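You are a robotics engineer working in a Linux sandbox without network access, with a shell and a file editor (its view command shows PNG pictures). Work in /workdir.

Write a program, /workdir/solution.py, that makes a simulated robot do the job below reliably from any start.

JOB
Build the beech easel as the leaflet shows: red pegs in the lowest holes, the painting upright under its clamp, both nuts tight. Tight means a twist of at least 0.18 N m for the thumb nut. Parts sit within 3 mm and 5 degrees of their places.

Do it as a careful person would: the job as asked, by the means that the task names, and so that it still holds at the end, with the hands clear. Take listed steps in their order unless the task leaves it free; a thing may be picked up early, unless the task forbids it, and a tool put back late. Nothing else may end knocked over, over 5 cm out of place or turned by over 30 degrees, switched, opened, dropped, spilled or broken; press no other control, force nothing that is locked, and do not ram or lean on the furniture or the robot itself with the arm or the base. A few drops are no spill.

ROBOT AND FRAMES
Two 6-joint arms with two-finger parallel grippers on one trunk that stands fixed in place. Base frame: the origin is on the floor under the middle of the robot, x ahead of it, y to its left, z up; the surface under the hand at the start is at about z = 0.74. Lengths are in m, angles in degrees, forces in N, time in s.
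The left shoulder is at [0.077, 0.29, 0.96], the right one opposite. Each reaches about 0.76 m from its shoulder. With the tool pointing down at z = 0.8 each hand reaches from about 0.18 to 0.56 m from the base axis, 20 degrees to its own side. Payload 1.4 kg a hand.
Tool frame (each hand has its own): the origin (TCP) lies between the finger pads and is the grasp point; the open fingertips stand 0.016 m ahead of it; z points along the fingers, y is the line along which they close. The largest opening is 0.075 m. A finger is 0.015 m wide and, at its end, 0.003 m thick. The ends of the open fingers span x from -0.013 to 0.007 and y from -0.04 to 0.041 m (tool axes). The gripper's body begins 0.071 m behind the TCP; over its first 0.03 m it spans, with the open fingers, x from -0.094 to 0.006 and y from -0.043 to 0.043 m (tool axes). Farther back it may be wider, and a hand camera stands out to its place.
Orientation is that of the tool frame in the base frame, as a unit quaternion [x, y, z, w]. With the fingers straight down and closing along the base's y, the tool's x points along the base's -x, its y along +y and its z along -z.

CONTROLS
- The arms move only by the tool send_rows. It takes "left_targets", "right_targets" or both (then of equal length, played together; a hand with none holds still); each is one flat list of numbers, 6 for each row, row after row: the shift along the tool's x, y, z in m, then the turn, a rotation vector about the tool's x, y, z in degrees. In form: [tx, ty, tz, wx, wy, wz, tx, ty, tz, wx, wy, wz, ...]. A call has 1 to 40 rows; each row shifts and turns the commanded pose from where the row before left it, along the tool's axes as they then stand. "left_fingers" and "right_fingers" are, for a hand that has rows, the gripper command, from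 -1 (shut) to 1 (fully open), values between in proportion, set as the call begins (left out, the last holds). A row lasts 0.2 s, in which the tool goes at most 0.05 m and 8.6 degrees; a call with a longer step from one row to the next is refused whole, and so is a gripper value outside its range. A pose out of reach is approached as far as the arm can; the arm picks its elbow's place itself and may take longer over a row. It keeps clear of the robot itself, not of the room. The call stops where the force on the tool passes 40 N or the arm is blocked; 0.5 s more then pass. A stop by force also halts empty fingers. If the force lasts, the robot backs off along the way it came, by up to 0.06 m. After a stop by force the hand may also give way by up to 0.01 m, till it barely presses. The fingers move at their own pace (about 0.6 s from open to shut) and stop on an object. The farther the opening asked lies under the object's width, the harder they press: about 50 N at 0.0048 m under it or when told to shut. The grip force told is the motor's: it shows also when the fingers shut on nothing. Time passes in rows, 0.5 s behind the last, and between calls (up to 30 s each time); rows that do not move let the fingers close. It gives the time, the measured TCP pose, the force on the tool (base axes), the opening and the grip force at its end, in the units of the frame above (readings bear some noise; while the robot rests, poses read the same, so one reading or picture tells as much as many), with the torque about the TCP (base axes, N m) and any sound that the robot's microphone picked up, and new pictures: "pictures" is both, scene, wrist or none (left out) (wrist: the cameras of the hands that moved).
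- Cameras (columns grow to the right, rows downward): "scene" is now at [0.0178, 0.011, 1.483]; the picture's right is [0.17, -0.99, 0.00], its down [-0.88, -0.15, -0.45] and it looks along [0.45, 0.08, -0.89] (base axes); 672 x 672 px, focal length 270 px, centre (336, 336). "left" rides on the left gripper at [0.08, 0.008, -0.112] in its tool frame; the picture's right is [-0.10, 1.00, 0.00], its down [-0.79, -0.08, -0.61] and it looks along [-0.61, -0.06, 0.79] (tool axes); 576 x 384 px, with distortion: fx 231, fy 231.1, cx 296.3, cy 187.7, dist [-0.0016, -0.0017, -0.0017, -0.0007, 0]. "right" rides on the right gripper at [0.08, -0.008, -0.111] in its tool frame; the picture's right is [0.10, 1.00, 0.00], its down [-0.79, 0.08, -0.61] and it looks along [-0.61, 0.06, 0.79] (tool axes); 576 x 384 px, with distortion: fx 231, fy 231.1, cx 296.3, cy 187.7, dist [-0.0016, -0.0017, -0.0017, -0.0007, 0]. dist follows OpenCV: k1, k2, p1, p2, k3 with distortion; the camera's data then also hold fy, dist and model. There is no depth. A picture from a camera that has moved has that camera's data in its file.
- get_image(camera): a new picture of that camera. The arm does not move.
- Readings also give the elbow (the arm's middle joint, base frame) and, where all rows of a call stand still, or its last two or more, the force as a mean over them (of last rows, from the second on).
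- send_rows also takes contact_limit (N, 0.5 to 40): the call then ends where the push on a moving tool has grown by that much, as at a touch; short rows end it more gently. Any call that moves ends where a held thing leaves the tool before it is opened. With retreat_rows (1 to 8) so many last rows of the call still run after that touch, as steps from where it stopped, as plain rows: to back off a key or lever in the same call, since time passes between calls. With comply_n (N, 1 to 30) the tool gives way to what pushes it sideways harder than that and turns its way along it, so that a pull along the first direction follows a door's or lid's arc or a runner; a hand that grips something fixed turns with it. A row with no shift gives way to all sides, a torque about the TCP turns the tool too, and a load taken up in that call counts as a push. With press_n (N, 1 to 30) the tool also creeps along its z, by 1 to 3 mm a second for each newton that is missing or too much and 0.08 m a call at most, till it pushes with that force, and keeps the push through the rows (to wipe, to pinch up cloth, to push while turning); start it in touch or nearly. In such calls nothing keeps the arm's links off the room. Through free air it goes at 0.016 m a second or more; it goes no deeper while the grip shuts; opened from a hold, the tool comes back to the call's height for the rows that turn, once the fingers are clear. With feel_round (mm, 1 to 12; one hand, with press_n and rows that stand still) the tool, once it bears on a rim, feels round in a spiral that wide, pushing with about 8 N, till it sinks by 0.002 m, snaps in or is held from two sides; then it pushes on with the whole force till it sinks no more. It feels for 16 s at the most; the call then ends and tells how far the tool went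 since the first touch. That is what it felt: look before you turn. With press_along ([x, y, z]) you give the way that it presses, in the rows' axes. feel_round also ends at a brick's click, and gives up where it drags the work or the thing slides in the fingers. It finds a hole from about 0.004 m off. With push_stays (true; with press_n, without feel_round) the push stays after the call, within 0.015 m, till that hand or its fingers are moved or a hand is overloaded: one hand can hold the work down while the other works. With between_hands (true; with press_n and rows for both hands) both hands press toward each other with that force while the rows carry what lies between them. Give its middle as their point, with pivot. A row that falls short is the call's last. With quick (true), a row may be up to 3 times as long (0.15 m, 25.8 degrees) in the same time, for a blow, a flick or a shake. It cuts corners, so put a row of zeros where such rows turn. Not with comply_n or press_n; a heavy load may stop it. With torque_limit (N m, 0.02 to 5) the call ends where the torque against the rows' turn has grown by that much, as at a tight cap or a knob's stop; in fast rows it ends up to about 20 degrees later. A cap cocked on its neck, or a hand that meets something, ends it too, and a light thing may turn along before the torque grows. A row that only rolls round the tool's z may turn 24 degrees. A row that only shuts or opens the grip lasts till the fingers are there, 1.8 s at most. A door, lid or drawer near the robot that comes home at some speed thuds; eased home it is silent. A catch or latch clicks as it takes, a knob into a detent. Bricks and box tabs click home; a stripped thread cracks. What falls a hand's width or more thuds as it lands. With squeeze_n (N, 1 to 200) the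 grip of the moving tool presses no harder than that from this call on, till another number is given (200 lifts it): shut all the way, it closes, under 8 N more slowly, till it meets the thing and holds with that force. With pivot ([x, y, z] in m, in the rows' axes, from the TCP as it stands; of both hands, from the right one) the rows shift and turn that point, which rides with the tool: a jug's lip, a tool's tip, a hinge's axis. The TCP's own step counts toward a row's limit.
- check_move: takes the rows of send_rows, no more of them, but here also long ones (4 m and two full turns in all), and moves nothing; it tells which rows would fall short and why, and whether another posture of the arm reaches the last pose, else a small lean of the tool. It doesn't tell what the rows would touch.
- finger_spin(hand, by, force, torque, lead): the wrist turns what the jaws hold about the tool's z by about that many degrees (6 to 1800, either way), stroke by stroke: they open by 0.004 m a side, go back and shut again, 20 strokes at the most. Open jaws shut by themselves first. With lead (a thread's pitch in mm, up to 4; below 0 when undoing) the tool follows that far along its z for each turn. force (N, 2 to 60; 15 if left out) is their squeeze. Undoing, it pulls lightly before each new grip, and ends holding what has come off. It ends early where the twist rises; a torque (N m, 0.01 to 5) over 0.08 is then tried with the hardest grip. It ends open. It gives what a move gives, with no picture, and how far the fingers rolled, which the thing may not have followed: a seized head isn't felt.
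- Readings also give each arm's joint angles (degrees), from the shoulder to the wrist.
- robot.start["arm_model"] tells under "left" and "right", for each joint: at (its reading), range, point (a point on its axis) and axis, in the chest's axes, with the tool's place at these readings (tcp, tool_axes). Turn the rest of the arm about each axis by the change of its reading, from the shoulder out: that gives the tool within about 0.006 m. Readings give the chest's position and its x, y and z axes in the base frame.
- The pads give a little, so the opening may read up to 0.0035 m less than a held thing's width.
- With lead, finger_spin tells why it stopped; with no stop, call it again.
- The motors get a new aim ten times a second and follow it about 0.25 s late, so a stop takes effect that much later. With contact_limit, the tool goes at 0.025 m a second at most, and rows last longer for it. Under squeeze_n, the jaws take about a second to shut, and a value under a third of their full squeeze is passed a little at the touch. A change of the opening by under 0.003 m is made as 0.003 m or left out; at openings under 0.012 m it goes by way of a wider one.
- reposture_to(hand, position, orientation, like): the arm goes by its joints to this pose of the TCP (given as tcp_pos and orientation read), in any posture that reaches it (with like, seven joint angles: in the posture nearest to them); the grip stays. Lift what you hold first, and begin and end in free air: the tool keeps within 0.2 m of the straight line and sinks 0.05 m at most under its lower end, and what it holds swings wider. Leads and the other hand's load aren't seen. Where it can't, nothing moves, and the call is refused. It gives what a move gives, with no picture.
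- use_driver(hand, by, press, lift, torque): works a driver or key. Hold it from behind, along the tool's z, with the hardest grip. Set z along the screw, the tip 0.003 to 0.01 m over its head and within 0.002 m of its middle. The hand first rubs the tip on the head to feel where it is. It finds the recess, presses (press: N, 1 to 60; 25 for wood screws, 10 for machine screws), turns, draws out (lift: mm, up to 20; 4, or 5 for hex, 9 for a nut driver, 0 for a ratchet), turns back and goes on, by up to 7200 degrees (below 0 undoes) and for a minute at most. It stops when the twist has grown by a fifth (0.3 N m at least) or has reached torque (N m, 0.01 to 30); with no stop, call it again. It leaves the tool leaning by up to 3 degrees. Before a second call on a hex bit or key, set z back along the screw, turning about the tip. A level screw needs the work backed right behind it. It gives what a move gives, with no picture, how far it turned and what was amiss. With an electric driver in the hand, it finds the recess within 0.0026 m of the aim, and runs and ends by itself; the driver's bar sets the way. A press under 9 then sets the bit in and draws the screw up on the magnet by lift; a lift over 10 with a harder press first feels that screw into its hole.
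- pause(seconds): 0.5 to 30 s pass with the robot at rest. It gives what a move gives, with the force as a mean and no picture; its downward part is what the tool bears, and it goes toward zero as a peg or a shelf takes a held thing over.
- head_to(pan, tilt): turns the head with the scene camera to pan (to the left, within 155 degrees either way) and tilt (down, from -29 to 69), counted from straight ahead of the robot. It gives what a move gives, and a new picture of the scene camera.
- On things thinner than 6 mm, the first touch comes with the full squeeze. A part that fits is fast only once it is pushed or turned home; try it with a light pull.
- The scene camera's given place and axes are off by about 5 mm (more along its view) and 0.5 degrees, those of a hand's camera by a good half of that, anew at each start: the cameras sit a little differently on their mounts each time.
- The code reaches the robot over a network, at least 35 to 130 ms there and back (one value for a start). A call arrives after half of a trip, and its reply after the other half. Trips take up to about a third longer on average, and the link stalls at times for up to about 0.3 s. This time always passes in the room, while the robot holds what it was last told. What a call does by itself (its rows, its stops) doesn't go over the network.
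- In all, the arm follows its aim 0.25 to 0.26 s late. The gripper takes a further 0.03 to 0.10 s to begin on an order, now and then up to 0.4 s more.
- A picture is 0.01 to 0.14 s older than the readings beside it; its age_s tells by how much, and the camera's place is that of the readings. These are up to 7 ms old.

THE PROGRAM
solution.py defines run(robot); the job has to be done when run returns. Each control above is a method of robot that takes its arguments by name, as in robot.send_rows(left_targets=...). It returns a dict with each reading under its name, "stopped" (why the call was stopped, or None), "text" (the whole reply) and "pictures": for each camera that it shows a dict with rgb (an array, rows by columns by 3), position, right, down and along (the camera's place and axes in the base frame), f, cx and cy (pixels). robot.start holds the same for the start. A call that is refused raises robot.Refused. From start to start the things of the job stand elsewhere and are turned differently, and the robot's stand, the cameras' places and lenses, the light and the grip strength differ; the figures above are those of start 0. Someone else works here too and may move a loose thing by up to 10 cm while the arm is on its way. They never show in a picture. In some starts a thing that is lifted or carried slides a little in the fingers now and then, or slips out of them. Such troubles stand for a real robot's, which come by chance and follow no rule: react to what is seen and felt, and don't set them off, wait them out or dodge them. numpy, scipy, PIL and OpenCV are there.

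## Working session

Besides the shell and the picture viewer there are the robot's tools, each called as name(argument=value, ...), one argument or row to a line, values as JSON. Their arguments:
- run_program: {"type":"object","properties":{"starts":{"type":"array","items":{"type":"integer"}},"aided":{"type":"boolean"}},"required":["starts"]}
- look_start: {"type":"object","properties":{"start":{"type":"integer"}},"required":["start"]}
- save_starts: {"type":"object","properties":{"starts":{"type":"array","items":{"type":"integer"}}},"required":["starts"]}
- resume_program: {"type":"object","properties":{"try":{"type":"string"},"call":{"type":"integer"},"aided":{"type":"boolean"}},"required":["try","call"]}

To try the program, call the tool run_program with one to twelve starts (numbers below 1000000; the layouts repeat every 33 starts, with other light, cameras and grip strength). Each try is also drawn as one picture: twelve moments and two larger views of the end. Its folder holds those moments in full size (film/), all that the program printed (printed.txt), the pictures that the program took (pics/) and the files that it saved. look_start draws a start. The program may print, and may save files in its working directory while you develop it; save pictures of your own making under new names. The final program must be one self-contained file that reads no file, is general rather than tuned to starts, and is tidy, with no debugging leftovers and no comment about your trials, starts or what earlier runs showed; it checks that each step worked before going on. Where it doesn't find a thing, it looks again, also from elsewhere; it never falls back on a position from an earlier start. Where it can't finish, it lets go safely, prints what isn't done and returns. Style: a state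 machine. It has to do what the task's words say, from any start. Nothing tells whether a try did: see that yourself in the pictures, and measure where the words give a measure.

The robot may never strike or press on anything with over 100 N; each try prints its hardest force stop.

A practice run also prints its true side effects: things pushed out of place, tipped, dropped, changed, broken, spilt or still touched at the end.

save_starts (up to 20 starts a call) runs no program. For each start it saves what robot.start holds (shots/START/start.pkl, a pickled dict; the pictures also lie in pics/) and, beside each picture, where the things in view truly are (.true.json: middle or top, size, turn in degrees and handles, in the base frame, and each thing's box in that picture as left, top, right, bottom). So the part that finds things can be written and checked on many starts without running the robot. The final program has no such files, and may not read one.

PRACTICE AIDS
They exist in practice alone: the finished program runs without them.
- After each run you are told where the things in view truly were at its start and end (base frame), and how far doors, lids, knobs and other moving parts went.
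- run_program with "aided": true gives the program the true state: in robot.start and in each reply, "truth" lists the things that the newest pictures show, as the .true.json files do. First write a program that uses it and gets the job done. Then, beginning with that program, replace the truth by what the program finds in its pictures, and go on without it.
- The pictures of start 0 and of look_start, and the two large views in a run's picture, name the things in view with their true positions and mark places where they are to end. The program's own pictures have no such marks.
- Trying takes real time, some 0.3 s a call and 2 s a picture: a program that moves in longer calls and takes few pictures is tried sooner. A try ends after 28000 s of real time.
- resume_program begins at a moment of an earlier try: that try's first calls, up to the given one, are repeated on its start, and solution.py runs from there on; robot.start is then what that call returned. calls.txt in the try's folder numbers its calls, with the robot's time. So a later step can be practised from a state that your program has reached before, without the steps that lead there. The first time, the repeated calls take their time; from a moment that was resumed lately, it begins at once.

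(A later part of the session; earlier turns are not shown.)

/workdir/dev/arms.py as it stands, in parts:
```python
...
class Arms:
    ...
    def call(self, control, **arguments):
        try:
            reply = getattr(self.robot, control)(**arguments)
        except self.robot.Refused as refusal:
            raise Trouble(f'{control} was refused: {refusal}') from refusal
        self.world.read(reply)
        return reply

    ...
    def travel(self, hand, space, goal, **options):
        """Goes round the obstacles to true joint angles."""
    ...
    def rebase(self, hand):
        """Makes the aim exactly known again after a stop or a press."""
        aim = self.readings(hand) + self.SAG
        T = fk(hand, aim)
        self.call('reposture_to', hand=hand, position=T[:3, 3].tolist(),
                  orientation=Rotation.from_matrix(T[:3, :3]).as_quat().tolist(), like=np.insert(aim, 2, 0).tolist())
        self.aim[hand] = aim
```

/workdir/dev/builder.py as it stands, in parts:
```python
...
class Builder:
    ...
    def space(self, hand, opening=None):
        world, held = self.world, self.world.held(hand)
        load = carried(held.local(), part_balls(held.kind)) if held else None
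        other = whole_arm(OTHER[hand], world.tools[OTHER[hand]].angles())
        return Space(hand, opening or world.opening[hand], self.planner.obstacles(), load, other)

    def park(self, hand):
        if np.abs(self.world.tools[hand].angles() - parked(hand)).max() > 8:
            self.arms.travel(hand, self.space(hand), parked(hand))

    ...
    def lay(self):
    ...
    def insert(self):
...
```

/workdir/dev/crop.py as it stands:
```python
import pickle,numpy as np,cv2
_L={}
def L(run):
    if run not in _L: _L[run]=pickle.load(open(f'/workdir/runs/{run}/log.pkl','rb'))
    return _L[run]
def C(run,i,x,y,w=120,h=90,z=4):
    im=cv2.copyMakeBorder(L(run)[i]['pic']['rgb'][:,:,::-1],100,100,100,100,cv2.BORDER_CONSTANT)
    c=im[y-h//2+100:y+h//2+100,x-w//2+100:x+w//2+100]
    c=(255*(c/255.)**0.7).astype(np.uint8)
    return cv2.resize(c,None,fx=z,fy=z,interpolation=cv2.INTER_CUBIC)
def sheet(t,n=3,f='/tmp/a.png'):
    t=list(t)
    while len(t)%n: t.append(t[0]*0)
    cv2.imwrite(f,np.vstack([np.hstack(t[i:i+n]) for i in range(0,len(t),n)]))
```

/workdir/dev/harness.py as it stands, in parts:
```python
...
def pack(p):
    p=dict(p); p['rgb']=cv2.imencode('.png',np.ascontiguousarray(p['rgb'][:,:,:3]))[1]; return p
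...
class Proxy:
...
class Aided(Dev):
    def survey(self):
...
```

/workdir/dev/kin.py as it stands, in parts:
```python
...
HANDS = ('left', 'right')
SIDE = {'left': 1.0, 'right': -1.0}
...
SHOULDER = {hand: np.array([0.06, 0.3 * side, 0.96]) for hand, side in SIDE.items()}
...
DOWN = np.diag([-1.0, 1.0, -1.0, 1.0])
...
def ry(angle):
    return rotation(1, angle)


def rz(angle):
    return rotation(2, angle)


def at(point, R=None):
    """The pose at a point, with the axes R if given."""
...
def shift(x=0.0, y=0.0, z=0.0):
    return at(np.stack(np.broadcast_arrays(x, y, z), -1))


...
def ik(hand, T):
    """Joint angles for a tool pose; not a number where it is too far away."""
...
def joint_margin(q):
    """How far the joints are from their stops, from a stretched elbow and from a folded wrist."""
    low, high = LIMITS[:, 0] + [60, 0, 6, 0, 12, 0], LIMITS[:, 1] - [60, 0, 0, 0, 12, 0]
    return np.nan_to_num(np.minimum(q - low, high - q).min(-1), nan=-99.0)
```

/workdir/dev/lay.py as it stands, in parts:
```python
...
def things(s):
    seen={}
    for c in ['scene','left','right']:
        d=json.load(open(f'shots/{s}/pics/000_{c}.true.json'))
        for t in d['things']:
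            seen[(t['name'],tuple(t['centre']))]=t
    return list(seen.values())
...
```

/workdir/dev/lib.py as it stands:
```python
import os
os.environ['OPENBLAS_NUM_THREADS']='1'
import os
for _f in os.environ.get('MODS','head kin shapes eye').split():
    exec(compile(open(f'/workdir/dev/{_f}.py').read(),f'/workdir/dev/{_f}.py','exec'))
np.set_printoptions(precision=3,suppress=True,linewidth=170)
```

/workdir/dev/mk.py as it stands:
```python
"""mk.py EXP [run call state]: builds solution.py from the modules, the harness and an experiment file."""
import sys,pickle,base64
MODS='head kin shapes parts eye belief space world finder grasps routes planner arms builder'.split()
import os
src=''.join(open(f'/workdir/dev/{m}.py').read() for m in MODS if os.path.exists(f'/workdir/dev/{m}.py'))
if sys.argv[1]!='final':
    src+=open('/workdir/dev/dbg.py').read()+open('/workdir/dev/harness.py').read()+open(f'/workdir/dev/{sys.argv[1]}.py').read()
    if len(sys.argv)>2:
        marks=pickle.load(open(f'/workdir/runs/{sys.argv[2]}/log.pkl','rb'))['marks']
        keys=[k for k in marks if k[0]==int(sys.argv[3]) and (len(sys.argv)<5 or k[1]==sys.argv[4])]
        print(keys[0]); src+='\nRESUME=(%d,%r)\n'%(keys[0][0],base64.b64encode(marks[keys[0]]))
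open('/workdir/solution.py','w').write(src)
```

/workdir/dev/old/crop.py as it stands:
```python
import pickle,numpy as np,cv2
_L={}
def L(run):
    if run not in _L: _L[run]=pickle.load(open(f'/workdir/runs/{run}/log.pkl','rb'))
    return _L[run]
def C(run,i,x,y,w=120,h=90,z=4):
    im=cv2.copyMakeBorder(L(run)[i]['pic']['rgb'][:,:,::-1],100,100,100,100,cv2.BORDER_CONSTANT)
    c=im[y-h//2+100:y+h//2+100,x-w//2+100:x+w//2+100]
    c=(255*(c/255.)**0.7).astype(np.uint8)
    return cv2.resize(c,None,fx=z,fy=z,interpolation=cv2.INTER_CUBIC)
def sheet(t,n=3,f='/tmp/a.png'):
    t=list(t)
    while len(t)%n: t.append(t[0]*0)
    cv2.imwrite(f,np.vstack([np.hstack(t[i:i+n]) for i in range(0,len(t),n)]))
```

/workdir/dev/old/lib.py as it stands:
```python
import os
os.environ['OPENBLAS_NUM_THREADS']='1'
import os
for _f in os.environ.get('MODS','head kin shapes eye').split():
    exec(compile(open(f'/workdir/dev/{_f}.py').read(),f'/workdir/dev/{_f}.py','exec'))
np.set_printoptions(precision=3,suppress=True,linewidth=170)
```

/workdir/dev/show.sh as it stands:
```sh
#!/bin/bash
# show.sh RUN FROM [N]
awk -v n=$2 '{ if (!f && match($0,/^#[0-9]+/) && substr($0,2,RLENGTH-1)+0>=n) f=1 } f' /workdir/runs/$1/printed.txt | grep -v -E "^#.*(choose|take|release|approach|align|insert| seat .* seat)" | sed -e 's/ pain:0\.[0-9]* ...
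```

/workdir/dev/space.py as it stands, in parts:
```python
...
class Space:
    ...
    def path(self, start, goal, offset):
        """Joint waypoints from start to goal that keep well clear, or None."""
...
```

```bash
cd /workdir; dev/show.sh 027_start0 162 75
```

```text
  look#163 dipp:0.77 sill[ 3.   0.7 -0. ] dipp[ 1.4 -0.3  0. ]
  look#164 dipp:0.82 sill[ 1.6  0.2 -0. ] dipp[ 1.4 -0.3  0. ]
  settle 0.9 [-0.5 -0.7 -0.2 -0.2  0.   0.1]
  look#167 dipp:0.83 sill[ 1.5  0.2 -0. ] dipp[1.4 0.8 1.2]
#167 474s offer dipper rail left seat 0
  look#169 dipp:0.79 sill[ 2.9  0.4 -0. ] dipp[ 4.  -0.4  0.6]
  look#171 dipp:0.78 sill[ 3.   0.4 -0. ] dipp[ 4.  -1.1  0.3]
   #173 r1 4 -6 33 / 0 12 0  at 4 -6.3 33.7 / 0 12.8 -0.2  F 0 1 -1
   #175 r1 4 -6 27.1 / 0 12 0  at 4.1 -6.6 27.2 / -0.9 13.1 -0  F 0 0 -1
   #178 r1 -3 -6 27.1 / 0 12 0  at -3 -5 27.1 / -1.1 12 -0.2  F -0 0 -1
   #180 r1 -5 -6 18 / 0 8 0  at -4.1 -7.4 20.3 / -0.9 8.1 -0.2  F 0 -0 1
  look#181 dipp:0.78 sill[3.9 1.  0. ] dipp[ 4.3 -0.6  0.1]
   #181 r1 SEEN h=33.3  at -2.3 -7.8 22.4 / -1.2 6.3 0.5  F -1 -0 1
  look#183 dipp:0.77 sill[3.8 1.1 0. ] dipp[4.2 0.  0.7]
   #185 r1 0 -6 17 / 0 8 0  at -3.1 -8.2 18.3 / -1.4 7.8 -0.5  F 0 -1 2
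   #187 r1 5 -6 17 / 0 7 0  at 3 -7.2 17 / 0.1 7.5 0.3  F 0 -0 0
   #188 r1 5 -6 16 / 0 1 0  at 5.2 -6 21 / 0.2 0.9 -0.1  F 0 0 3
   #191 r1 -7 -6 15 / 0 0 0  at -0.1 -5.5 18.8 / -2.4 1.4 0.2  F 1 0 2
   #192 r1 -6 -6 13 / -0 -4 -0  at -2.8 -5 17.5 / 0.4 -4.5 0.1  F 0 1 2
   #193 r1 0 -6 14 / -0 -4 -0  at -1.6 -5.4 14.5 / 2 -0.5 0.2  F -1 -1 0
  look#194 dipp:0.77 sill[4.2 0.9 0. ] dipp[ 4.5  0.  -0.2]
   #194 r1 SEEN h=14.4  at 0.1 -3.9 13.4 / 1.7 0.6 0.7  F -1 -0 -1
  look#196 dipp:0.77 sill[3.6 2.  0. ] dipp[4.6 0.5 0.5]
   #197 r1 0 -3.5 15.2 / -15 0 0  at -0.6 -3.9 14.5 / -15.5 -1.8 -0.2  F -1 1 0
   #200 r1 0 -3.5 10.5 / -15 0 0  at -0.4 -3.9 9.8 / -15.7 0.3 -0.1  F 0 1 -2
   #203 r1 0 4 10.5 / -15 0 0  at 0.9 2.4 10.3 / -14.3 -1.2 0.1  F -0 0 -1
   #205 r1 0 3.5 5.7 / -12 0 0  at -0.1 0.3 7.9 / -13.8 1.4 0.1  F -1 2 2
   #206 r1 0 1 3 / 0 0 0  at -1.9 1.4 11.4 / 0.3 1 0.1  F 2 2 4
  look#207 dipp:0.72 sill[3.7 0.7 0. ] dipp[ 3.8 -0.7 -0.6]
   #207 r1 SEEN h=12.3  at -0.2 -0.5 11.6 / -0.1 0.8 0.5  F 1 2 3
  look#209 dipp:0.74 sill[2.8 2.  0.1] dipp[ 3.8  0.3 -0. ]
   #210 r1 0 -3.5 15.2 / -15 0 0  at -0.4 -4.3 14.6 / -14.7 -0.4 -0.1  F -0 -0 -1
   #212 r1 0 -3.5 10.5 / -15 0 0  at -0.4 -4.3 10.3 / -15.9 0 -0.1  F -0 1 -1
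   #215 r1 0 4 10.5 / -15 0 0  at -0.8 1.3 11 / -13.9 0.3 -0.1  F -1 -1 -1
   #217 r1 0 3.5 5.7 / -12 0 0  at -0 0.2 8.4 / -14.3 1.7 0.1  F -0 1 2
   #218 r1 0 1 3 / 0 0 0  at -1.5 2.5 0.8 / 0.4 0.3 0  F -0 -0 -1
  look#219 dipp:0.75 sill[3.  1.5 0.1] dipp[ 4.1 -0.3  0.4]
   #219 r1 SEEN h=0.5  at 0.1 0.3 0.3 / -0 0.2 0.2  F 0 -0 -1
  look#220 dipp:0.74 sill[3.8 1.7 0.1] dipp[ 3.9  0.2 -0.1]
   #220 r1 SEEN h=-0.1  at 0.5 0.2 -0.1 / 0 0 0.3  F 0 0 0
  look#222 dipp:0.74 sill[3.6 1.6 0.1] dipp[3.8 0.1 0.1]
  look#223 upri:0.92 sill[3.7 1.6 0.1] upri[5.9 0.3 0.1]
  look#224 upri:0.90 sill[3.8 1.6 0.1] upri[5.9 0.2 0.1]
  settle 1.5 0.9 [-0.8 -0.2 -0.2 -0.1  0.1 -0.2]
  look#228 upri:0.92 sill[3.8 1.6 0.1] upri[ 6.8 -0.3  0.7]
#228 610s offer upright left seat 1
  look#229 upri:0.79 sill[4.2 1.4 0.1] upri[4.2 0.8 0.8]
  look#231 upri:0.79 sill[4.3 1.3 0. ] upri[4.7 0.7 0.9]
   #233 r1 -2.7 3 24 / 9 12 -0  at -3 4.9 22.7 / 10.1 12.2 0.3  F 1 -2 -1
   #236 r1 -2.7 3 19.7 / 9 12 -0  at -2.8 4.7 18.7 / 9.4 13.3 0.1  F -0 -0 0
   #238 r1 3 1.5 19.7 / 9 12 -0  at 3 1.1 19.2 / 8.8 12.8 -0.2  F -0 -1 -0
   #240 r1 1.2 -4.5 19.5 / 9 12 -0  at 2.3 -1.9 18.5 / 8.3 11.2 0.1  F -0 0 -1
   #242 r1 3 -2.5 16 / 5.4 7.2 -0  at 1 -3.2 16.7 / 5.3 7.6 -0.1  F -1 1 -0
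   #243 r1 1.5 -1.5 11 / 1.3 1.8 -0  at -0.5 -5.7 15.9 / 0.8 2.2 -0.1  F 1 0 3
  look#244 upri:0.74 sill[5.2 2.5 0. ] upri[4.9 0.3 0.3]
   #244 r1 SEEN h=21.7  at 1.4 -7.5 21.4 / 0.5 2.3 0.1  F -0 -0 3
#244 648s withdraw upright left seat 1
  look#246 upri:0.75 sill[5.4 2.5 0. ] upri[4.8 0.4 1.3]
#246 651s offer upright left seat 1
  look#248 upri:0.82 sill[5.1 0.5 0. ] upri[ 4.6 -0.4  1.4]
   #249 r3 2.7 3 24 / 9 -12 0  at 2.4 2.7 23.9 / 8.5 -12.5 0.5  F -1 1 -0
   #252 r3 2.7 3 19.7 / 9 -12 0  at 0.8 4.2 19 / 10.1 -10.7 -0.6  F -0 0 0
   #254 r3 -3 1.5 19.7 / 9 -12 0  at 0 3.1 19.7 / 9.6 -10.7 0.3  F 0 2 -1
   #256 r3 -1.2 -4.5 19.5 / 9 -12 0  at -1 -2.3 18.9 / 9.8 -9.3 -0.4  F 0 1 -1
   #258 r3 -3 -2.5 16 / 5.4 -7.2 0  at 0 -0.6 15 / 5.1 -8.9 0.3  F -0 -1 -1
   #259 r3 -1.5 -1.5 11 / 1.3 -1.8 0  at -1 -0.1 9 / 1.8 -2 0  F 1 -1 -1
  look#260 upri:0.77 sill[5.2 1.2 0. ] upri[6.4 0.2 0.5]
   #260 r3 SEEN h=14.0  at -0.1 2.3 13.4 / 2.2 -2 0.4  F -0 -1 -1
  look#261 upri:0.82 sill[4.9 0.8 0. ] upri[6.  0.4 0.2]
   #261 r3 SEEN h=0.5  at 0.6 1.5 0.5 / 0.4 -0.1 -0.4  F 0 1 3
  look#263 upri:0.76 sill[5.1 0.9 0.1] upri[ 6.8 -0.1  0.6]
  look#265 upri:0.93 sill[5.4 0.5 0.1] upri[ 8.2 -1.4  0. ]
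  look#266 upri:0.92 sill[5.4 0.6 0.1] upri[ 8.2 -1.4  0. ]
  settle 1.9 0.8 [-0.   0.2  0.5  0.1  0.6 -0. ]
  look#270 upri:0.95 sill[5.4 0.6 0.1] upri[ 8.3 -0.6  1.1]
```

View /workdir/runs/027_start0/film.png

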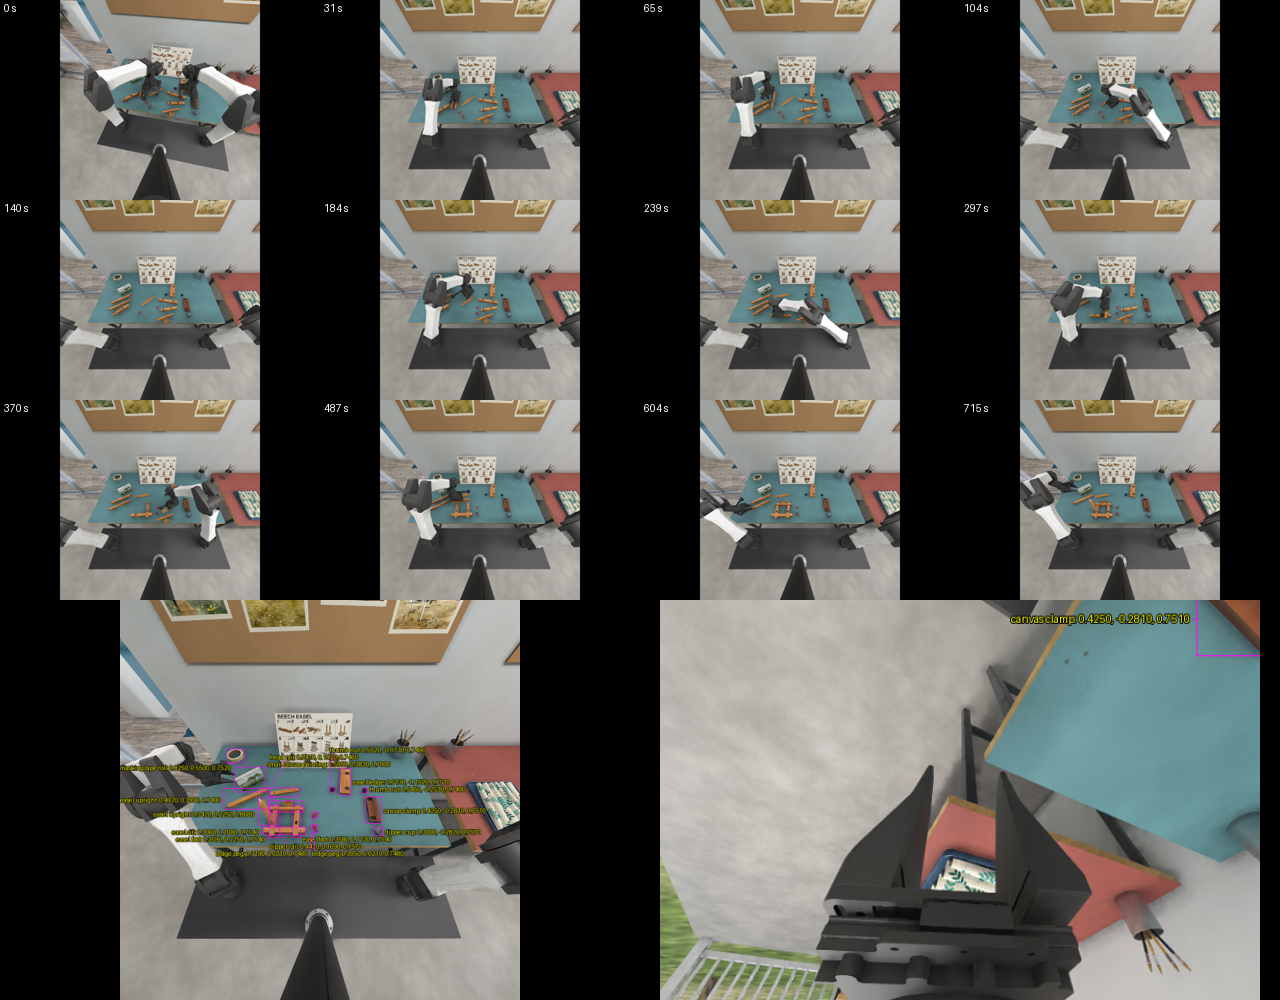

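```bash
cd /workdir; python3 - <<'E'
import pickle
L=pickle.load(open('runs/027_start0/log.pkl','rb'))
for n,name,kw,r in L['log']:
    if n>=268: print(n,name,r['time_s'],r['left_opening'],r['left_grasp_force'],r['left_tcp_pos'],r['left_wrist_force'],r['stopped'],{k:v for k,v in kw.items() if 'targets' not in k}, r['text'][-200:].replace('\n','|') if n==271 else '')
print([t for t in L['log'][-1][3].get('truth',[]) if 'upright' in t['name']])
E
python3 dev/mk.py e1 027_start0 263 choose
```

```text
268 send_rows 704.6 0.0322 0.1 [0.4732, 0.4631, 0.7647] [-0.4, 0.6, -0.2] None {'pictures': 'none'} 
269 send_rows 705.8 0.0173 50.0 [0.473, 0.4634, 0.7648] [-0.8, -0.7, 0.1] None {'pictures': 'none', 'squeeze_n': 60.0, 'left_fingers': -1.0} 
270 send_rows 707.3 0.0173 49.7 [0.4756, 0.4663, 0.8033] [1.7, 2.6, -0.3] None {'pictures': 'wrist'} 
271 send_rows 709.9 0.0 35.6 [0.5149, 0.4052, 0.8758] [-0.6, 0.4, -1.7] stopped in row 7 (left hand): the held thing left the tool; the commanded pose is now the measured one {'pictures': 'wrist'} 0.96]|chest axes: [[1.0, 0.0, 0.0], [0.0, 1.0, 0.0], [0.0, 0.0, 1.0]]|head pan, tilt: [0.0, 58.1]|stopped in row 7 (left hand): the held thing left the tool; the commanded pose is now the measured one
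272 send_rows 711.3 0.0341 0.1 [0.5142, 0.4062, 0.875] [-0.9, -0.8, 0.3] None {'pictures': 'none', 'left_fingers': -0.09333333333333327} 
273 send_rows 712.9 0.0341 0.1 [0.5154, 0.4068, 0.9086] [0.0, 0.2, 0.7] None {'pictures': 'none'} 
274 reposture_to 713.7 0.0341 0.0 [0.5156, 0.4067, 0.9086] [-1.1, -1.3, -0.2] None {'hand': 'left', 'position': [0.5163375264114431, 0.4071677786706511, 0.9103978952389569], 'orientation': [0.7137006400597481, -0.6574808051517841, 0.23944759000928406, 0.03186281334115936], 'like': [-27.120577431041017, 42.45479684845062, 0.0, 70.63020975952179, 60.28642151476992, 62.77834243206148, 69.18179667331921]} 
275 send_rows 714.7 0.0341 0.0 [0.5156, 0.4067, 0.9086] [-1.4, -0.7, 0.1] None {'pictures': 'wrist'} 
[{'name': 'easel upright', 'centre': [0.342, 0.225, 0.868], 'size': [0.018, 0.024, 0.243], 'yaw': -90.0, 'tilt': 0, 'foot_top_z': [0.747, 0.99]}, {'name': 'easel upright', 'centre': [0.492, 0.399, 0.749], 'size': [0.018, 0.024, 0.243], 'yaw': 121.0, 'tilt': 90, 'foot_top_z': [0.74, 0.758]}]
(263, 'choose')
```

resume_program(
  try="027_start0",
  call=263,
  aided=true,
)

```text
start 0: the program ran to its end; ended at 717 s after 12 calls; force stops 0; side effects: none; picture: runs/028_start0/film.png
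truly, at the start (base frame, m): easel sill middle [0.465, -0.088, 0.754], turned 79.0 degrees; easel foot middle [0.364, 0.382, 0.754], turned -140.0 degrees; easel foot middle [0.373, -0.097, 0.754], turned -171.0 degrees; dipper rail middle [0.264, -0.058, 0.754], turned -69.0 degrees; dipper cup middle [0.3, -0.282, 0.757], turned -91.0 degrees; easel upright middle [0.495, 0.245, 0.752], turned -91.0 degrees; ledge peg middle [0.3, 0.157, 0.748], turned -100.0 degrees; easel upright middle [0.496, 0.285, 0.752], turned -90.0 degrees; ledge peg middle [0.343, 0.198, 0.748], turned -107.0 degrees; easel ledge middle [0.613, -0.152, 0.751], turned 174.0 degrees; small canvas painting middle [0.595, 0.383, 0.79], turned -51.0 degrees; canvas clamp middle [0.425, -0.281, 0.751], turned -1.0 degrees; head rail middle [0.471, 0.126, 0.746], turned 130.0 degrees; thumb nut middle [0.552, -0.073, 0.749], turned -55.0 degrees; thumb nut middle [0.545, -0.253, 0.749], turned -137.0 degrees
truly, at the end (base frame, m): easel sill middle [0.306, 0.168, 0.754], turned 90.0 degrees; easel foot middle [0.358, 0.113, 0.754], turned 90.0 degrees; easel foot middle [0.359, 0.225, 0.754], turned 90.0 degrees; dipper rail middle [0.442, 0.169, 0.757], turned 90.0 degrees; dipper cup middle [0.3, -0.282, 0.757], turned -91.0 degrees; easel upright middle [0.342, 0.225, 0.868], turned -90.0 degrees; ledge peg middle [0.395, 0.021, 0.748], turned -140.0 degrees; easel upright middle [0.483, 0.412, 0.752], turned 32.0 degrees; ledge peg middle [0.319, 0.021, 0.748], turned 120.0 degrees; easel ledge middle [0.613, -0.152, 0.751], turned 174.0 degrees; small canvas painting middle [0.595, 0.383, 0.79], turned -51.0 degrees; canvas clamp middle [0.425, -0.281, 0.751], turned -1.0 degrees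; head rail middle [0.541, 0.197, 0.746], turned 101.0 degrees; thumb nut middle [0.552, -0.073, 0.749], turned -55.0 degrees; thumb nut middle [0.545, -0.253, 0.749], turned -137.0 degrees; masking tape roll middle [0.825, 0.55, 0.752], turned -90.0 degrees
#263 685s choose 
#263 685s approach upright left seat 0
  look#265 upri:0.92 sill[5.4 0.6 0.1] upri[ 8.2 -1.4  0. ]
  look#266 upri:0.94 sill[5.4 0.6 0.1] upri[ 8.2 -1.4  0. ]
#266 701s take upright left seat 0
  settle 2.9 1.0 [-0.1  0.5  0.4  0.1  0.8  0.1]
  look#270 upri:0.96 sill[5.4 0.6 0.1] upri[ 8.6 -0.3  0.9]
#270 708s offer upright left seat 0
  #271 stopped in row 11 (left hand): the held thing left the tool; the commanded pose is now the measured one
Trouble: the left arm stopped: stopped in row 11 (left hand): the held thing left the tool; the commanded pose is now the measured one.
#271 713s recover upright left seat 0
#275 717s search upright left seat 0
```

```bash
cd /workdir; cat > dev/e7.py <<'E'
def lookout(hand,azimuth,radius=0.3,z=0.93,pitch=10):
    return ik(hand, at(SHOULDER[hand]*[1,1,0])@rz(azimuth*SIDE[hand])@shift(radius,0,z)@ry(pitch)@DOWN)
class E(Dev):
    def run(self):
        w,R=self.world,self.arms.robot; out=[]
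        def keep(r,cam): out.append((cam,{k:v for k,v in r.items() if k!='pictures'},pack(r['pictures'][cam])))
        for h in HANDS: keep(R.start,h)
        keep(R.start,'scene')
        for h in HANDS: self.arms.rebase(h); self.park(h)
        keep(self.arms.call('head_to',pan=0,tilt=58),'scene')
        for h in HANDS:
            for az in (15,-40):
                q=lookout(h,az)
                keep(self.arms.travel(h,self.space(h),q,pictures='wrist'),h)
            self.park(h)
        pickle.dump(out,open('survey.pkl','wb'))
def run(robot): E(Proxy(robot)).run()
E
cat > /tmp/t2.py <<'E'
import os; os.environ['MODS']='head kin'
import sys; sys.path.insert(0,'/workdir/dev')
from lib import *
for r in (0.25,0.3,0.35):
  for z in (0.9,0.93,0.96):
    print(r,z,[ (p,round(float(joint_margin(ik('left', at(SHOULDER['left']*[1,1,0])@rz(15)@shift(r,0,z)@ry(p)@DOWN))))) for p in (-10,0,10,20,30)])
E
python3 /tmp/t2.py; python3 - <<'E'
import sys; sys.path.insert(0,'/workdir'); import os; os.chdir('/workdir')
import lay,pickle
T=pickle.load(open('dev/tables.pkl','rb'))
for s in range(33):
    print(s,[round(float(v),2) for v in T[s]],[(t['name'][:7],t['centre'][:2],t['size'] if s==0 else '') for t in lay.things(s) if not any(k in t['name'] for k in ('easel','dipper','peg','canvas','rail','nut'))])
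E
```

```text
0.25 0.9 [(-10, 40), (0, 31), (10, 21), (20, 12), (30, 3)]
0.25 0.93 [(-10, 33), (0, 24), (10, 15), (20, 6), (30, -3)]
0.25 0.96 [(-10, 26), (0, 17), (10, 8), (20, -1), (30, -9)]
0.3 0.9 [(-10, 39), (0, 28), (10, 17), (20, 6), (30, -6)]
0.3 0.93 [(-10, 33), (0, 22), (10, 10), (20, -1), (30, -12)]
0.3 0.96 [(-10, 26), (0, 15), (10, 4), (20, -7), (30, -18)]
0.35 0.9 [(-10, 37), (0, 23), (10, 10), (20, -4), (30, -20)]
0.35 0.93 [(-10, 30), (0, 17), (10, 4), (20, -11), (30, -29)]
0.35 0.96 [(-10, 23), (0, 10), (10, -3), (20, -18), (30, -99)]
0 [0.24, 0.72, -0.59, 0.62] []
1 [0.18, 0.82, -0.89, 0.67] [('leaflet', [0.691, -0.045], '')]
2 [0.34, 1.04, -0.68, 0.58] []
3 [0.19, 0.86, -0.56, 0.68] []
4 [0.23, 0.92, -0.65, 0.56] []
5 [0.19, 0.89, -0.56, 0.62] []
6 [0.23, 0.91, -0.67, 0.57] []
7 [0.23, 0.91, -0.71, 0.56] []
8 [0.19, 0.77, -0.63, 0.61] []
9 [0.19, 0.89, -0.71, 0.48] []
10 [0.24, 0.93, -0.65, 0.51] []
11 [0.17, 0.65, -0.67, 0.51] []
12 [0.18, 0.88, -0.7, 0.57] []
13 [0.25, 0.95, -0.7, 0.57] []
14 [0.23, 0.92, -0.58, 0.64] []
15 [0.19, 0.86, -0.75, 0.51] []
16 [0.19, 0.75, -0.66, 0.52] [('leaflet', [0.72, -0.043], '')]
17 [0.29, 0.97, -0.65, 0.62] []
18 [0.2, 0.89, -0.7, 0.51] []
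19 [0.29, 1.0, -0.64, 0.57] []
20 [0.19, 0.88, -0.64, 0.56] []
21 [0.23, 0.91, -0.64, 0.63] []
22 [0.2, 0.84, -0.66, 0.58] [('leaflet', [0.702, -0.051], '')]
23 [0.28, 0.98, -0.63, 0.66] []
24 [0.24, 0.92, -0.65, 0.62] []
25 [0.29, 0.99, -0.75, 0.53] []
26 [0.28, 0.98, -0.61, 0.67] []
27 [0.24, 0.93, -0.66, 0.63] []
28 [0.24, 0.78, -0.7, 0.49] []
29 [0.24, 0.96, -0.68, 0.54] [('leaflet', [0.778, -0.125], '')]
30 [0.24, 0.94, -0.78, 0.51] []
31 [0.23, 0.92, -0.66, 0.6] [('leaflet', [0.727, -0.17], '')]
32 [0.23, 0.79, -0.62, 0.56] []
```

```bash
cd /workdir; sed -i 's/radius=0.3,z=0.93,pitch=10/radius=0.27,z=0.92,pitch=8/' dev/e7.py; python3 dev/mk.py e7
```

```text
(no output)
```

run_program(
  starts=[1,2,6,9,11,19,21,32],
  aided=true,
)

```text
start 1: the program ran to its end; ended at 43 s after 11 calls; force stops 0; side effects: none; picture: runs/029_start1/film.png
truly, at the start (base frame, m): easel sill middle [0.465, 0.065, 0.754], turned 43.0 degrees; easel foot middle [0.406, 0.19, 0.754], turned -100.0 degrees; easel foot middle [0.389, -0.092, 0.754], turned -63.0 degrees; dipper rail middle [0.191, 0.054, 0.754], turned -76.0 degrees; dipper cup middle [0.293, -0.179, 0.757], turned 167.0 degrees; easel upright middle [0.411, 0.25, 0.752], turned -90.0 degrees; ledge peg middle [0.278, 0.145, 0.748], turned -90.0 degrees; easel upright middle [0.396, 0.285, 0.752], turned -90.0 degrees; ledge peg middle [0.212, 0.226, 0.748], turned -68.0 degrees; easel ledge middle [0.452, -0.194, 0.751], turned -176.0 degrees; small canvas painting middle [0.476, 0.45, 0.79], turned -14.0 degrees; canvas clamp middle [0.436, -0.335, 0.751], turned 136.0 degrees; head rail middle [0.455, 0.391, 0.746], turned 4.0 degrees; thumb nut middle [0.259, -0.381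, 0.749], turned 100.0 degrees; thumb nut middle [0.303, 0.087, 0.749], turned 176.0 degrees; leaflet middle [0.691, -0.045, 0.873], turned -82.0 degrees
truly, at the end (base frame, m): easel sill middle [0.465, 0.065, 0.754], turned 43.0 degrees; easel foot middle [0.406, 0.19, 0.754], turned -100.0 degrees; easel foot middle [0.389, -0.092, 0.754], turned -63.0 degrees; dipper rail middle [0.191, 0.054, 0.754], turned -76.0 degrees; dipper cup middle [0.293, -0.179, 0.757], turned 167.0 degrees; easel upright middle [0.411, 0.25, 0.752], turned -90.0 degrees; ledge peg middle [0.278, 0.145, 0.748], turned -90.0 degrees; easel upright middle [0.396, 0.285, 0.752], turned -90.0 degrees; ledge peg middle [0.212, 0.226, 0.748], turned -68.0 degrees; easel ledge middle [0.452, -0.194, 0.751], turned -176.0 degrees; small canvas painting middle [0.476, 0.45, 0.79], turned -14.0 degrees; canvas clamp middle [0.436, -0.335, 0.751], turned 136.0 degrees; head rail middle [0.455, 0.391, 0.746], turned 4.0 degrees; thumb nut middle [0.259, -0.381, 0.749], turned 100.0 degrees; thumb nut middle [0.303, 0.087, 0.749], turned 176.0 degrees

start 2: the program ran to its end; ended at 41 s after 11 calls; force stops 0; side effects: none; picture: runs/029_start2/film.png
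truly, at the start (base frame, m): easel sill middle [0.667, -0.086, 0.754], turned 103.0 degrees; easel foot middle [0.543, 0.064, 0.754], turned -77.0 degrees; easel foot middle [0.528, -0.103, 0.754], turned -16.0 degrees; dipper rail middle [0.415, -0.105, 0.754], turned -83.0 degrees; dipper cup middle [0.473, -0.386, 0.757], turned -108.0 degrees; easel upright middle [0.602, 0.128, 0.752], turned -87.0 degrees; ledge peg middle [0.407, 0.046, 0.748], turned -115.0 degrees; easel upright middle [0.536, 0.182, 0.752], turned -91.0 degrees; ledge peg middle [0.394, 0.095, 0.748], turned -66.0 degrees; easel ledge middle [0.481, -0.257, 0.751], turned -169.0 degrees; small canvas painting middle [0.653, 0.321, 0.79], turned -17.0 degrees; canvas clamp middle [0.59, -0.369, 0.751], turned 175.0 degrees; head rail middle [0.597, 0.244, 0.746], turned -174.0 degrees; thumb nut middle [0.398, -0.365, 0.749], turned 171.0 degrees; thumb nut middle [0.566, -0.456, 0.749], turned -68.0 degrees
truly, at the end (base frame, m): easel sill middle [0.667, -0.086, 0.754], turned 103.0 degrees; easel foot middle [0.543, 0.064, 0.754], turned -77.0 degrees; easel foot middle [0.528, -0.103, 0.754], turned -16.0 degrees; dipper rail middle [0.415, -0.105, 0.754], turned -83.0 degrees; dipper cup middle [0.473, -0.386, 0.757], turned -108.0 degrees; easel upright middle [0.602, 0.128, 0.752], turned -87.0 degrees; ledge peg middle [0.407, 0.046, 0.748], turned -115.0 degrees; easel upright middle [0.536, 0.182, 0.752], turned -91.0 degrees; ledge peg middle [0.394, 0.095, 0.748], turned -66.0 degrees; easel ledge middle [0.481, -0.257, 0.751], turned -169.0 degrees; small canvas painting middle [0.653, 0.321, 0.79], turned -17.0 degrees; canvas clamp middle [0.59, -0.369, 0.751],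 turned 175.0 degrees; head rail middle [0.597, 0.244, 0.746], turned -174.0 degrees; thumb nut middle [0.398, -0.365, 0.749], turned 171.0 degrees; thumb nut middle [0.566, -0.456, 0.749], turned -68.0 degrees

start 6: the program ran to its end; ended at 42 s after 11 calls; force stops 0; side effects: none; picture: runs/029_start6/film.png
truly, at the start (base frame, m): easel sill middle [0.592, -0.063, 0.754], turned 122.0 degrees; easel foot middle [0.457, 0.07, 0.754], turned -85.0 degrees; easel foot middle [0.585, -0.228, 0.754], turned -97.0 degrees; dipper rail middle [0.413, -0.062, 0.754], turned 134.0 degrees; dipper cup middle [0.389, -0.178, 0.757], turned -97.0 degrees; easel upright middle [0.485, 0.13, 0.752], turned -92.0 degrees; ledge peg middle [0.296, 0.049, 0.748], turned -104.0 degrees; easel upright middle [0.614, 0.209, 0.752], turned -86.0 degrees; ledge peg middle [0.282, 0.135, 0.748], turned -90.0 degrees; easel ledge middle [0.475, -0.326, 0.751], turned -6.0 degrees; small canvas painting middle [0.513, 0.343, 0.79], turned 3.0 degrees; canvas clamp middle [0.553, -0.443, 0.751], turned 154.0 degrees; head rail middle [0.352, 0.243, 0.746], turned -71.0 degrees; thumb nut middle [0.326, -0.221, 0.749], turned -153.0 degrees; thumb nut middle [0.286, -0.093, 0.749], turned -1.0 degrees
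truly, at the end (base frame, m): easel sill middle [0.592, -0.063, 0.754], turned 122.0 degrees; easel foot middle [0.457, 0.07, 0.754], turned -85.0 degrees; easel foot middle [0.585, -0.228, 0.754], turned -97.0 degrees; dipper rail middle [0.413, -0.062, 0.754], turned 134.0 degrees; dipper cup middle [0.389, -0.178, 0.757], turned -97.0 degrees; easel upright middle [0.485, 0.13, 0.752], turned -92.0 degrees; ledge peg middle [0.296, 0.049, 0.748], turned -104.0 degrees; easel upright middle [0.614, 0.209, 0.752], turned -86.0 degrees; ledge peg middle [0.282, 0.135, 0.748], turned -90.0 degrees; easel ledge middle [0.475, -0.326, 0.751], turned -6.0 degrees; small canvas painting middle [0.513, 0.343, 0.79], turned 3.0 degrees; canvas clamp middle [0.553, -0.443, 0.751], turned 154.0 degrees; head rail middle [0.352, 0.243, 0.746], turned -71.0 degrees; thumb nut middle [0.326, -0.221, 0.749], turned -153.0 degrees; thumb nut middle [0.286, -0.093, 0.749], turned -1.0 degrees

start 9: the program ran to its end; ended at 41 s after 11 calls; force stops 0; side effects: none; picture: runs/029_start9/film.png
truly, at the start (base frame, m): easel sill middle [0.516, -0.137, 0.754], turned -114.0 degrees; easel foot middle [0.345, -0.133, 0.754], turned 2.0 degrees; easel foot middle [0.446, -0.337, 0.754], turned -90.0 degrees; dipper rail middle [0.266, -0.2, 0.754], turned 99.0 degrees; dipper cup middle [0.327, -0.469, 0.757], turned -23.0 degrees; easel upright middle [0.47, 0.027, 0.752], turned -80.0 degrees; ledge peg middle [0.28, -0.045, 0.748], turned -77.0 degrees; easel upright middle [0.456, 0.086, 0.752], turned -89.0 degrees; ledge peg middle [0.26, 0.09, 0.748], turned -112.0 degrees; easel ledge middle [0.455, -0.395, 0.751], turned 0.0 degrees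; small canvas painting middle [0.539, 0.232, 0.79], turned -36.0 degrees; canvas clamp middle [0.462, -0.479, 0.751], turned -4.0 degrees; head rail middle [0.339, 0.21, 0.746], turned -171.0 degrees; thumb nut middle [0.42, -0.235, 0.749], turned 64.0 degrees; thumb nut middle [0.399, -0.569, 0.749], turned 10.0 degrees
truly, at the end (base frame, m): easel sill middle [0.516, -0.137, 0.754], turned -114.0 degrees; easel foot middle [0.345, -0.133, 0.754], turned 2.0 degrees; easel foot middle [0.446, -0.337, 0.754], turned -90.0 degrees; dipper rail middle [0.266, -0.2, 0.754], turned 99.0 degrees; dipper cup middle [0.327, -0.469, 0.757], turned -23.0 degrees; easel upright middle [0.47, 0.027, 0.752], turned -80.0 degrees; ledge peg middle [0.28, -0.045, 0.748], turned -77.0 degrees; easel upright middle [0.456, 0.086, 0.752], turned -89.0 degrees; ledge peg middle [0.26, 0.09, 0.748], turned -112.0 degrees; easel ledge middle [0.455, -0.395, 0.751], turned 0.0 degrees; small canvas painting middle [0.539, 0.232, 0.79], turned -36.0 degrees; canvas clamp middle [0.462, -0.479, 0.751], turned -4.0 degrees; head rail middle [0.339, 0.21, 0.746], turned -171.0 degrees; thumb nut middle [0.42, -0.235, 0.749], turned 64.0 degrees; thumb nut middle [0.399, -0.569, 0.749], turned 10.0 degrees

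start 11: the program ran to its end; ended at 43 s after 11 calls; force stops 0; side effects: none; picture: runs/029_start11/film.png
truly, at the start (base frame, m): easel sill middle [0.538, -0.124, 0.754], turned -17.0 degrees; easel foot middle [0.455, -0.033, 0.754], turned 82.0 degrees; easel foot middle [0.303, -0.49, 0.754], turned 34.0 degrees; dipper rail middle [0.245, -0.113, 0.754], turned -98.0 degrees; dipper cup middle [0.302, -0.289, 0.757], turned -159.0 degrees; easel upright middle [0.47, 0.074, 0.752], turned -90.0 degrees; ledge peg middle [0.315, 0.025, 0.748], turned -67.0 degrees; easel upright middle [0.367, 0.127, 0.752], turned -88.0 degrees; ledge peg middle [0.373, 0.021, 0.748], turned -74.0 degrees; easel ledge middle [0.522, -0.233, 0.751], turned -2.0 degrees; small canvas painting middle [0.496, 0.262, 0.79], turned -2.0 degrees; canvas clamp middle [0.557, -0.35, 0.751], turned -161.0 degrees; head rail middle [0.449, 0.212, 0.746], turned -8.0 degrees; thumb nut middle [0.375, -0.161, 0.749], turned -158.0 degrees; thumb nut middle [0.406, -0.088, 0.749], turned -101.0 degrees
truly, at the end (base frame, m): easel sill middle [0.538, -0.124, 0.754], turned -17.0 degrees; easel foot middle [0.455, -0.033, 0.754], turned 82.0 degrees; easel foot middle [0.303, -0.49, 0.754], turned 34.0 degrees; dipper rail middle [0.245, -0.113, 0.754], turned -98.0 degrees; dipper cup middle [0.302, -0.289, 0.757], turned -159.0 degrees; easel upright middle [0.47, 0.074, 0.752], turned -90.0 degrees; ledge peg middle [0.315, 0.025, 0.748], turned -67.0 degrees; easel upright middle [0.367, 0.127, 0.752], turned -88.0 degrees; ledge peg middle [0.373, 0.021, 0.748], turned -74.0 degrees; easel ledge middle [0.522, -0.233, 0.751], turned -2.0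 degrees; small canvas painting middle [0.496, 0.262, 0.79], turned -2.0 degrees; canvas clamp middle [0.557, -0.35, 0.751], turned -161.0 degrees; head rail middle [0.449, 0.212, 0.746], turned -8.0 degrees; thumb nut middle [0.375, -0.161, 0.749], turned -158.0 degrees; thumb nut middle [0.406, -0.088, 0.749], turned -101.0 degrees

start 19: the program ran to its end; ended at 42 s after 11 calls; force stops 0; side effects: none; picture: runs/029_start19/film.png
truly, at the start (base frame, m): easel sill middle [0.684, -0.163, 0.754], turned 88.0 degrees; easel foot middle [0.637, 0.407, 0.754], turned -71.0 degrees; easel foot middle [0.317, -0.088, 0.754], turned 11.0 degrees; dipper rail middle [0.459, -0.109, 0.754], turned -22.0 degrees; dipper cup middle [0.429, 0.097, 0.757], turned 136.0 degrees; easel upright middle [0.604, 0.073, 0.752], turned -65.0 degrees; ledge peg middle [0.326, 0.087, 0.748], turned -71.0 degrees; easel upright middle [0.585, 0.177, 0.752], turned -82.0 degrees; ledge peg middle [0.385, 0.032, 0.748], turned -60.0 degrees; easel ledge middle [0.541, -0.268, 0.751], turned -2.0 degrees; small canvas painting middle [0.67, 0.271, 0.79], turned 3.0 degrees; canvas clamp middle [0.699, -0.422, 0.751], turned -93.0 degrees; head rail middle [0.418, 0.242, 0.746], turned -6.0 degrees; thumb nut middle [0.321, -0.222, 0.749], turned -119.0 degrees; thumb nut middle [0.453, -0.389, 0.749], turned 178.0 degrees
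truly, at the end (base frame, m): easel sill middle [0.684, -0.163, 0.754], turned 88.0 degrees; easel foot middle [0.637, 0.407, 0.754], turned -71.0 degrees; easel foot middle [0.317, -0.088, 0.754], turned 11.0 degrees; dipper rail middle [0.459, -0.109, 0.754], turned -22.0 degrees; dipper cup middle [0.429, 0.097, 0.757], turned 136.0 degrees; easel upright middle [0.604, 0.073, 0.752], turned -65.0 degrees; ledge peg middle [0.326, 0.087, 0.748], turned -71.0 degrees; easel upright middle [0.585, 0.177, 0.752], turned -82.0 degrees; ledge peg middle [0.385, 0.032, 0.748], turned -60.0 degrees; easel ledge middle [0.541, -0.268, 0.751], turned -2.0 degrees; small canvas painting middle [0.67, 0.271, 0.79], turned 3.0 degrees; canvas clamp middle [0.699, -0.422, 0.751], turned -93.0 degrees; head rail middle [0.418, 0.242, 0.746], turned -6.0 degrees; thumb nut middle [0.321, -0.222, 0.749], turned -119.0 degrees; thumb nut middle [0.453, -0.389, 0.749], turned 178.0 degrees

start 21: the program ran to its end; ended at 42 s after 11 calls; force stops 0; side effects: none; picture: runs/029_start21/film.png
truly, at the start (base frame, m): easel sill middle [0.525, -0.05, 0.754], turned 97.0 degrees; easel foot middle [0.538, 0.108, 0.754], turned -100.0 degrees; easel foot middle [0.626, -0.145, 0.754], turned 174.0 degrees; dipper rail middle [0.383, -0.077, 0.754], turned 170.0 degrees; dipper cup middle [0.439, 0.016, 0.757], turned 102.0 degrees; easel upright middle [0.571, 0.174, 0.752], turned -89.0 degrees; ledge peg middle [0.333, 0.025, 0.748], turned -81.0 degrees; easel upright middle [0.572, 0.232, 0.752], turned -91.0 degrees; ledge peg middle [0.354, 0.268, 0.748], turned -100.0 degrees; easel ledge middle [0.413, -0.246, 0.751], turned 102.0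 degrees; small canvas painting middle [0.614, 0.368, 0.79], turned -16.0 degrees; canvas clamp middle [0.552, -0.439, 0.751], turned -171.0 degrees; head rail middle [0.546, 0.285, 0.746], turned -4.0 degrees; thumb nut middle [0.289, -0.204, 0.749], turned -56.0 degrees
truly, at the end (base frame, m): easel sill middle [0.525, -0.05, 0.754], turned 97.0 degrees; easel foot middle [0.538, 0.108, 0.754], turned -100.0 degrees; easel foot middle [0.626, -0.145, 0.754], turned 174.0 degrees; dipper rail middle [0.383, -0.077, 0.754], turned 170.0 degrees; dipper cup middle [0.439, 0.016, 0.757], turned 102.0 degrees; easel upright middle [0.571, 0.174, 0.752], turned -89.0 degrees; ledge peg middle [0.333, 0.025, 0.748], turned -81.0 degrees; easel upright middle [0.572, 0.232, 0.752], turned -91.0 degrees; ledge peg middle [0.354, 0.268, 0.748], turned -100.0 degrees; easel ledge middle [0.413, -0.246, 0.751], turned 102.0 degrees; small canvas painting middle [0.614, 0.368, 0.79], turned -16.0 degrees; canvas clamp middle [0.552, -0.439, 0.751], turned -171.0 degrees; head rail middle [0.546, 0.285, 0.746], turned -4.0 degrees; thumb nut middle [0.289, -0.204, 0.749], turned -56.0 degrees; thumb nut middle [0.516, -0.301, 0.749], turned -130.0 degrees

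start 32: the program ran to its end; ended at 43 s after 11 calls; force stops 0; side effects: none; picture: runs/029_start32/film.png
truly, at the start (base frame, m): easel sill middle [0.535, -0.07, 0.754], turned -90.0 degrees; easel foot middle [0.611, -0.009, 0.754], turned -172.0 degrees; easel foot middle [0.45, -0.158, 0.754], turned -30.0 degrees; dipper rail middle [0.39, 0.001, 0.754], turned 24.0 degrees; dipper cup middle [0.325, -0.402, 0.757], turned -177.0 degrees; easel upright middle [0.531, 0.128, 0.752], turned -81.0 degrees; ledge peg middle [0.292, 0.093, 0.748], turned -100.0 degrees; easel upright middle [0.429, 0.205, 0.752], turned -89.0 degrees; ledge peg middle [0.277, 0.15, 0.748], turned -61.0 degrees; easel ledge middle [0.287, -0.207, 0.751], turned -90.0 degrees; small canvas painting middle [0.655, 0.332, 0.79], turned -62.0 degrees; canvas clamp middle [0.429, -0.446, 0.751], turned -57.0 degrees; head rail middle [0.426, 0.334, 0.746], turned -173.0 degrees; thumb nut middle [0.525, -0.384, 0.749], turned -103.0 degrees; thumb nut middle [0.432, -0.279, 0.749], turned 139.0 degrees
truly, at the end (base frame, m): easel sill middle [0.535, -0.07, 0.754], turned -90.0 degrees; easel foot middle [0.611, -0.009, 0.754], turned -172.0 degrees; easel foot middle [0.45, -0.158, 0.754], turned -30.0 degrees; dipper rail middle [0.39, 0.001, 0.754], turned 24.0 degrees; dipper cup middle [0.325, -0.402, 0.757], turned -177.0 degrees; easel upright middle [0.531, 0.128, 0.752], turned -81.0 degrees; ledge peg middle [0.292, 0.093, 0.748], turned -100.0 degrees; easel upright middle [0.429, 0.205, 0.752], turned -89.0 degrees; ledge peg middle [0.277, 0.15, 0.748], turned -61.0 degrees; easel ledge middle [0.287, -0.207, 0.751], turned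 -90.0 degrees; small canvas painting middle [0.655, 0.332, 0.79], turned -62.0 degrees; canvas clamp middle [0.429, -0.446, 0.751], turned -57.0 degrees; head rail middle [0.426, 0.334, 0.746], turned -173.0 degrees; thumb nut middle [0.525, -0.384, 0.749], turned -103.0 degrees; thumb nut middle [0.432, -0.279, 0.749], turned 139.0 degrees
```

```bash
cd /workdir/dev; cat > /tmp/t3.py <<'E'
import pickle,cv2,numpy as np,sys
sys.path.insert(0,'/workdir/dev')
from crop import sheet
T=[]
for s in (1,2,9,11,21,32):
    L=pickle.load(open(f'/workdir/runs/029_start{s}/survey.pkl','rb'))
    im=cv2.imdecode(L[3][2]['rgb'],1)[:,:,::-1]
    T.append(cv2.resize(im[170:430,70:600],None,fx=1.6,fy=1.6,interpolation=cv2.INTER_CUBIC))
sheet(T,2)
T=[]
for s,k in ((1,4),(1,7),(9,5),(21,6)):
    L=pickle.load(open(f'/workdir/runs/029_start{s}/survey.pkl','rb'))
    T.append(cv2.imdecode(L[k][2]['rgb'],1)[:,:,::-1].copy())
sheet(T,2,'/tmp/b.png')
E
python3 /tmp/t3.py
```

```text
(no output)
```

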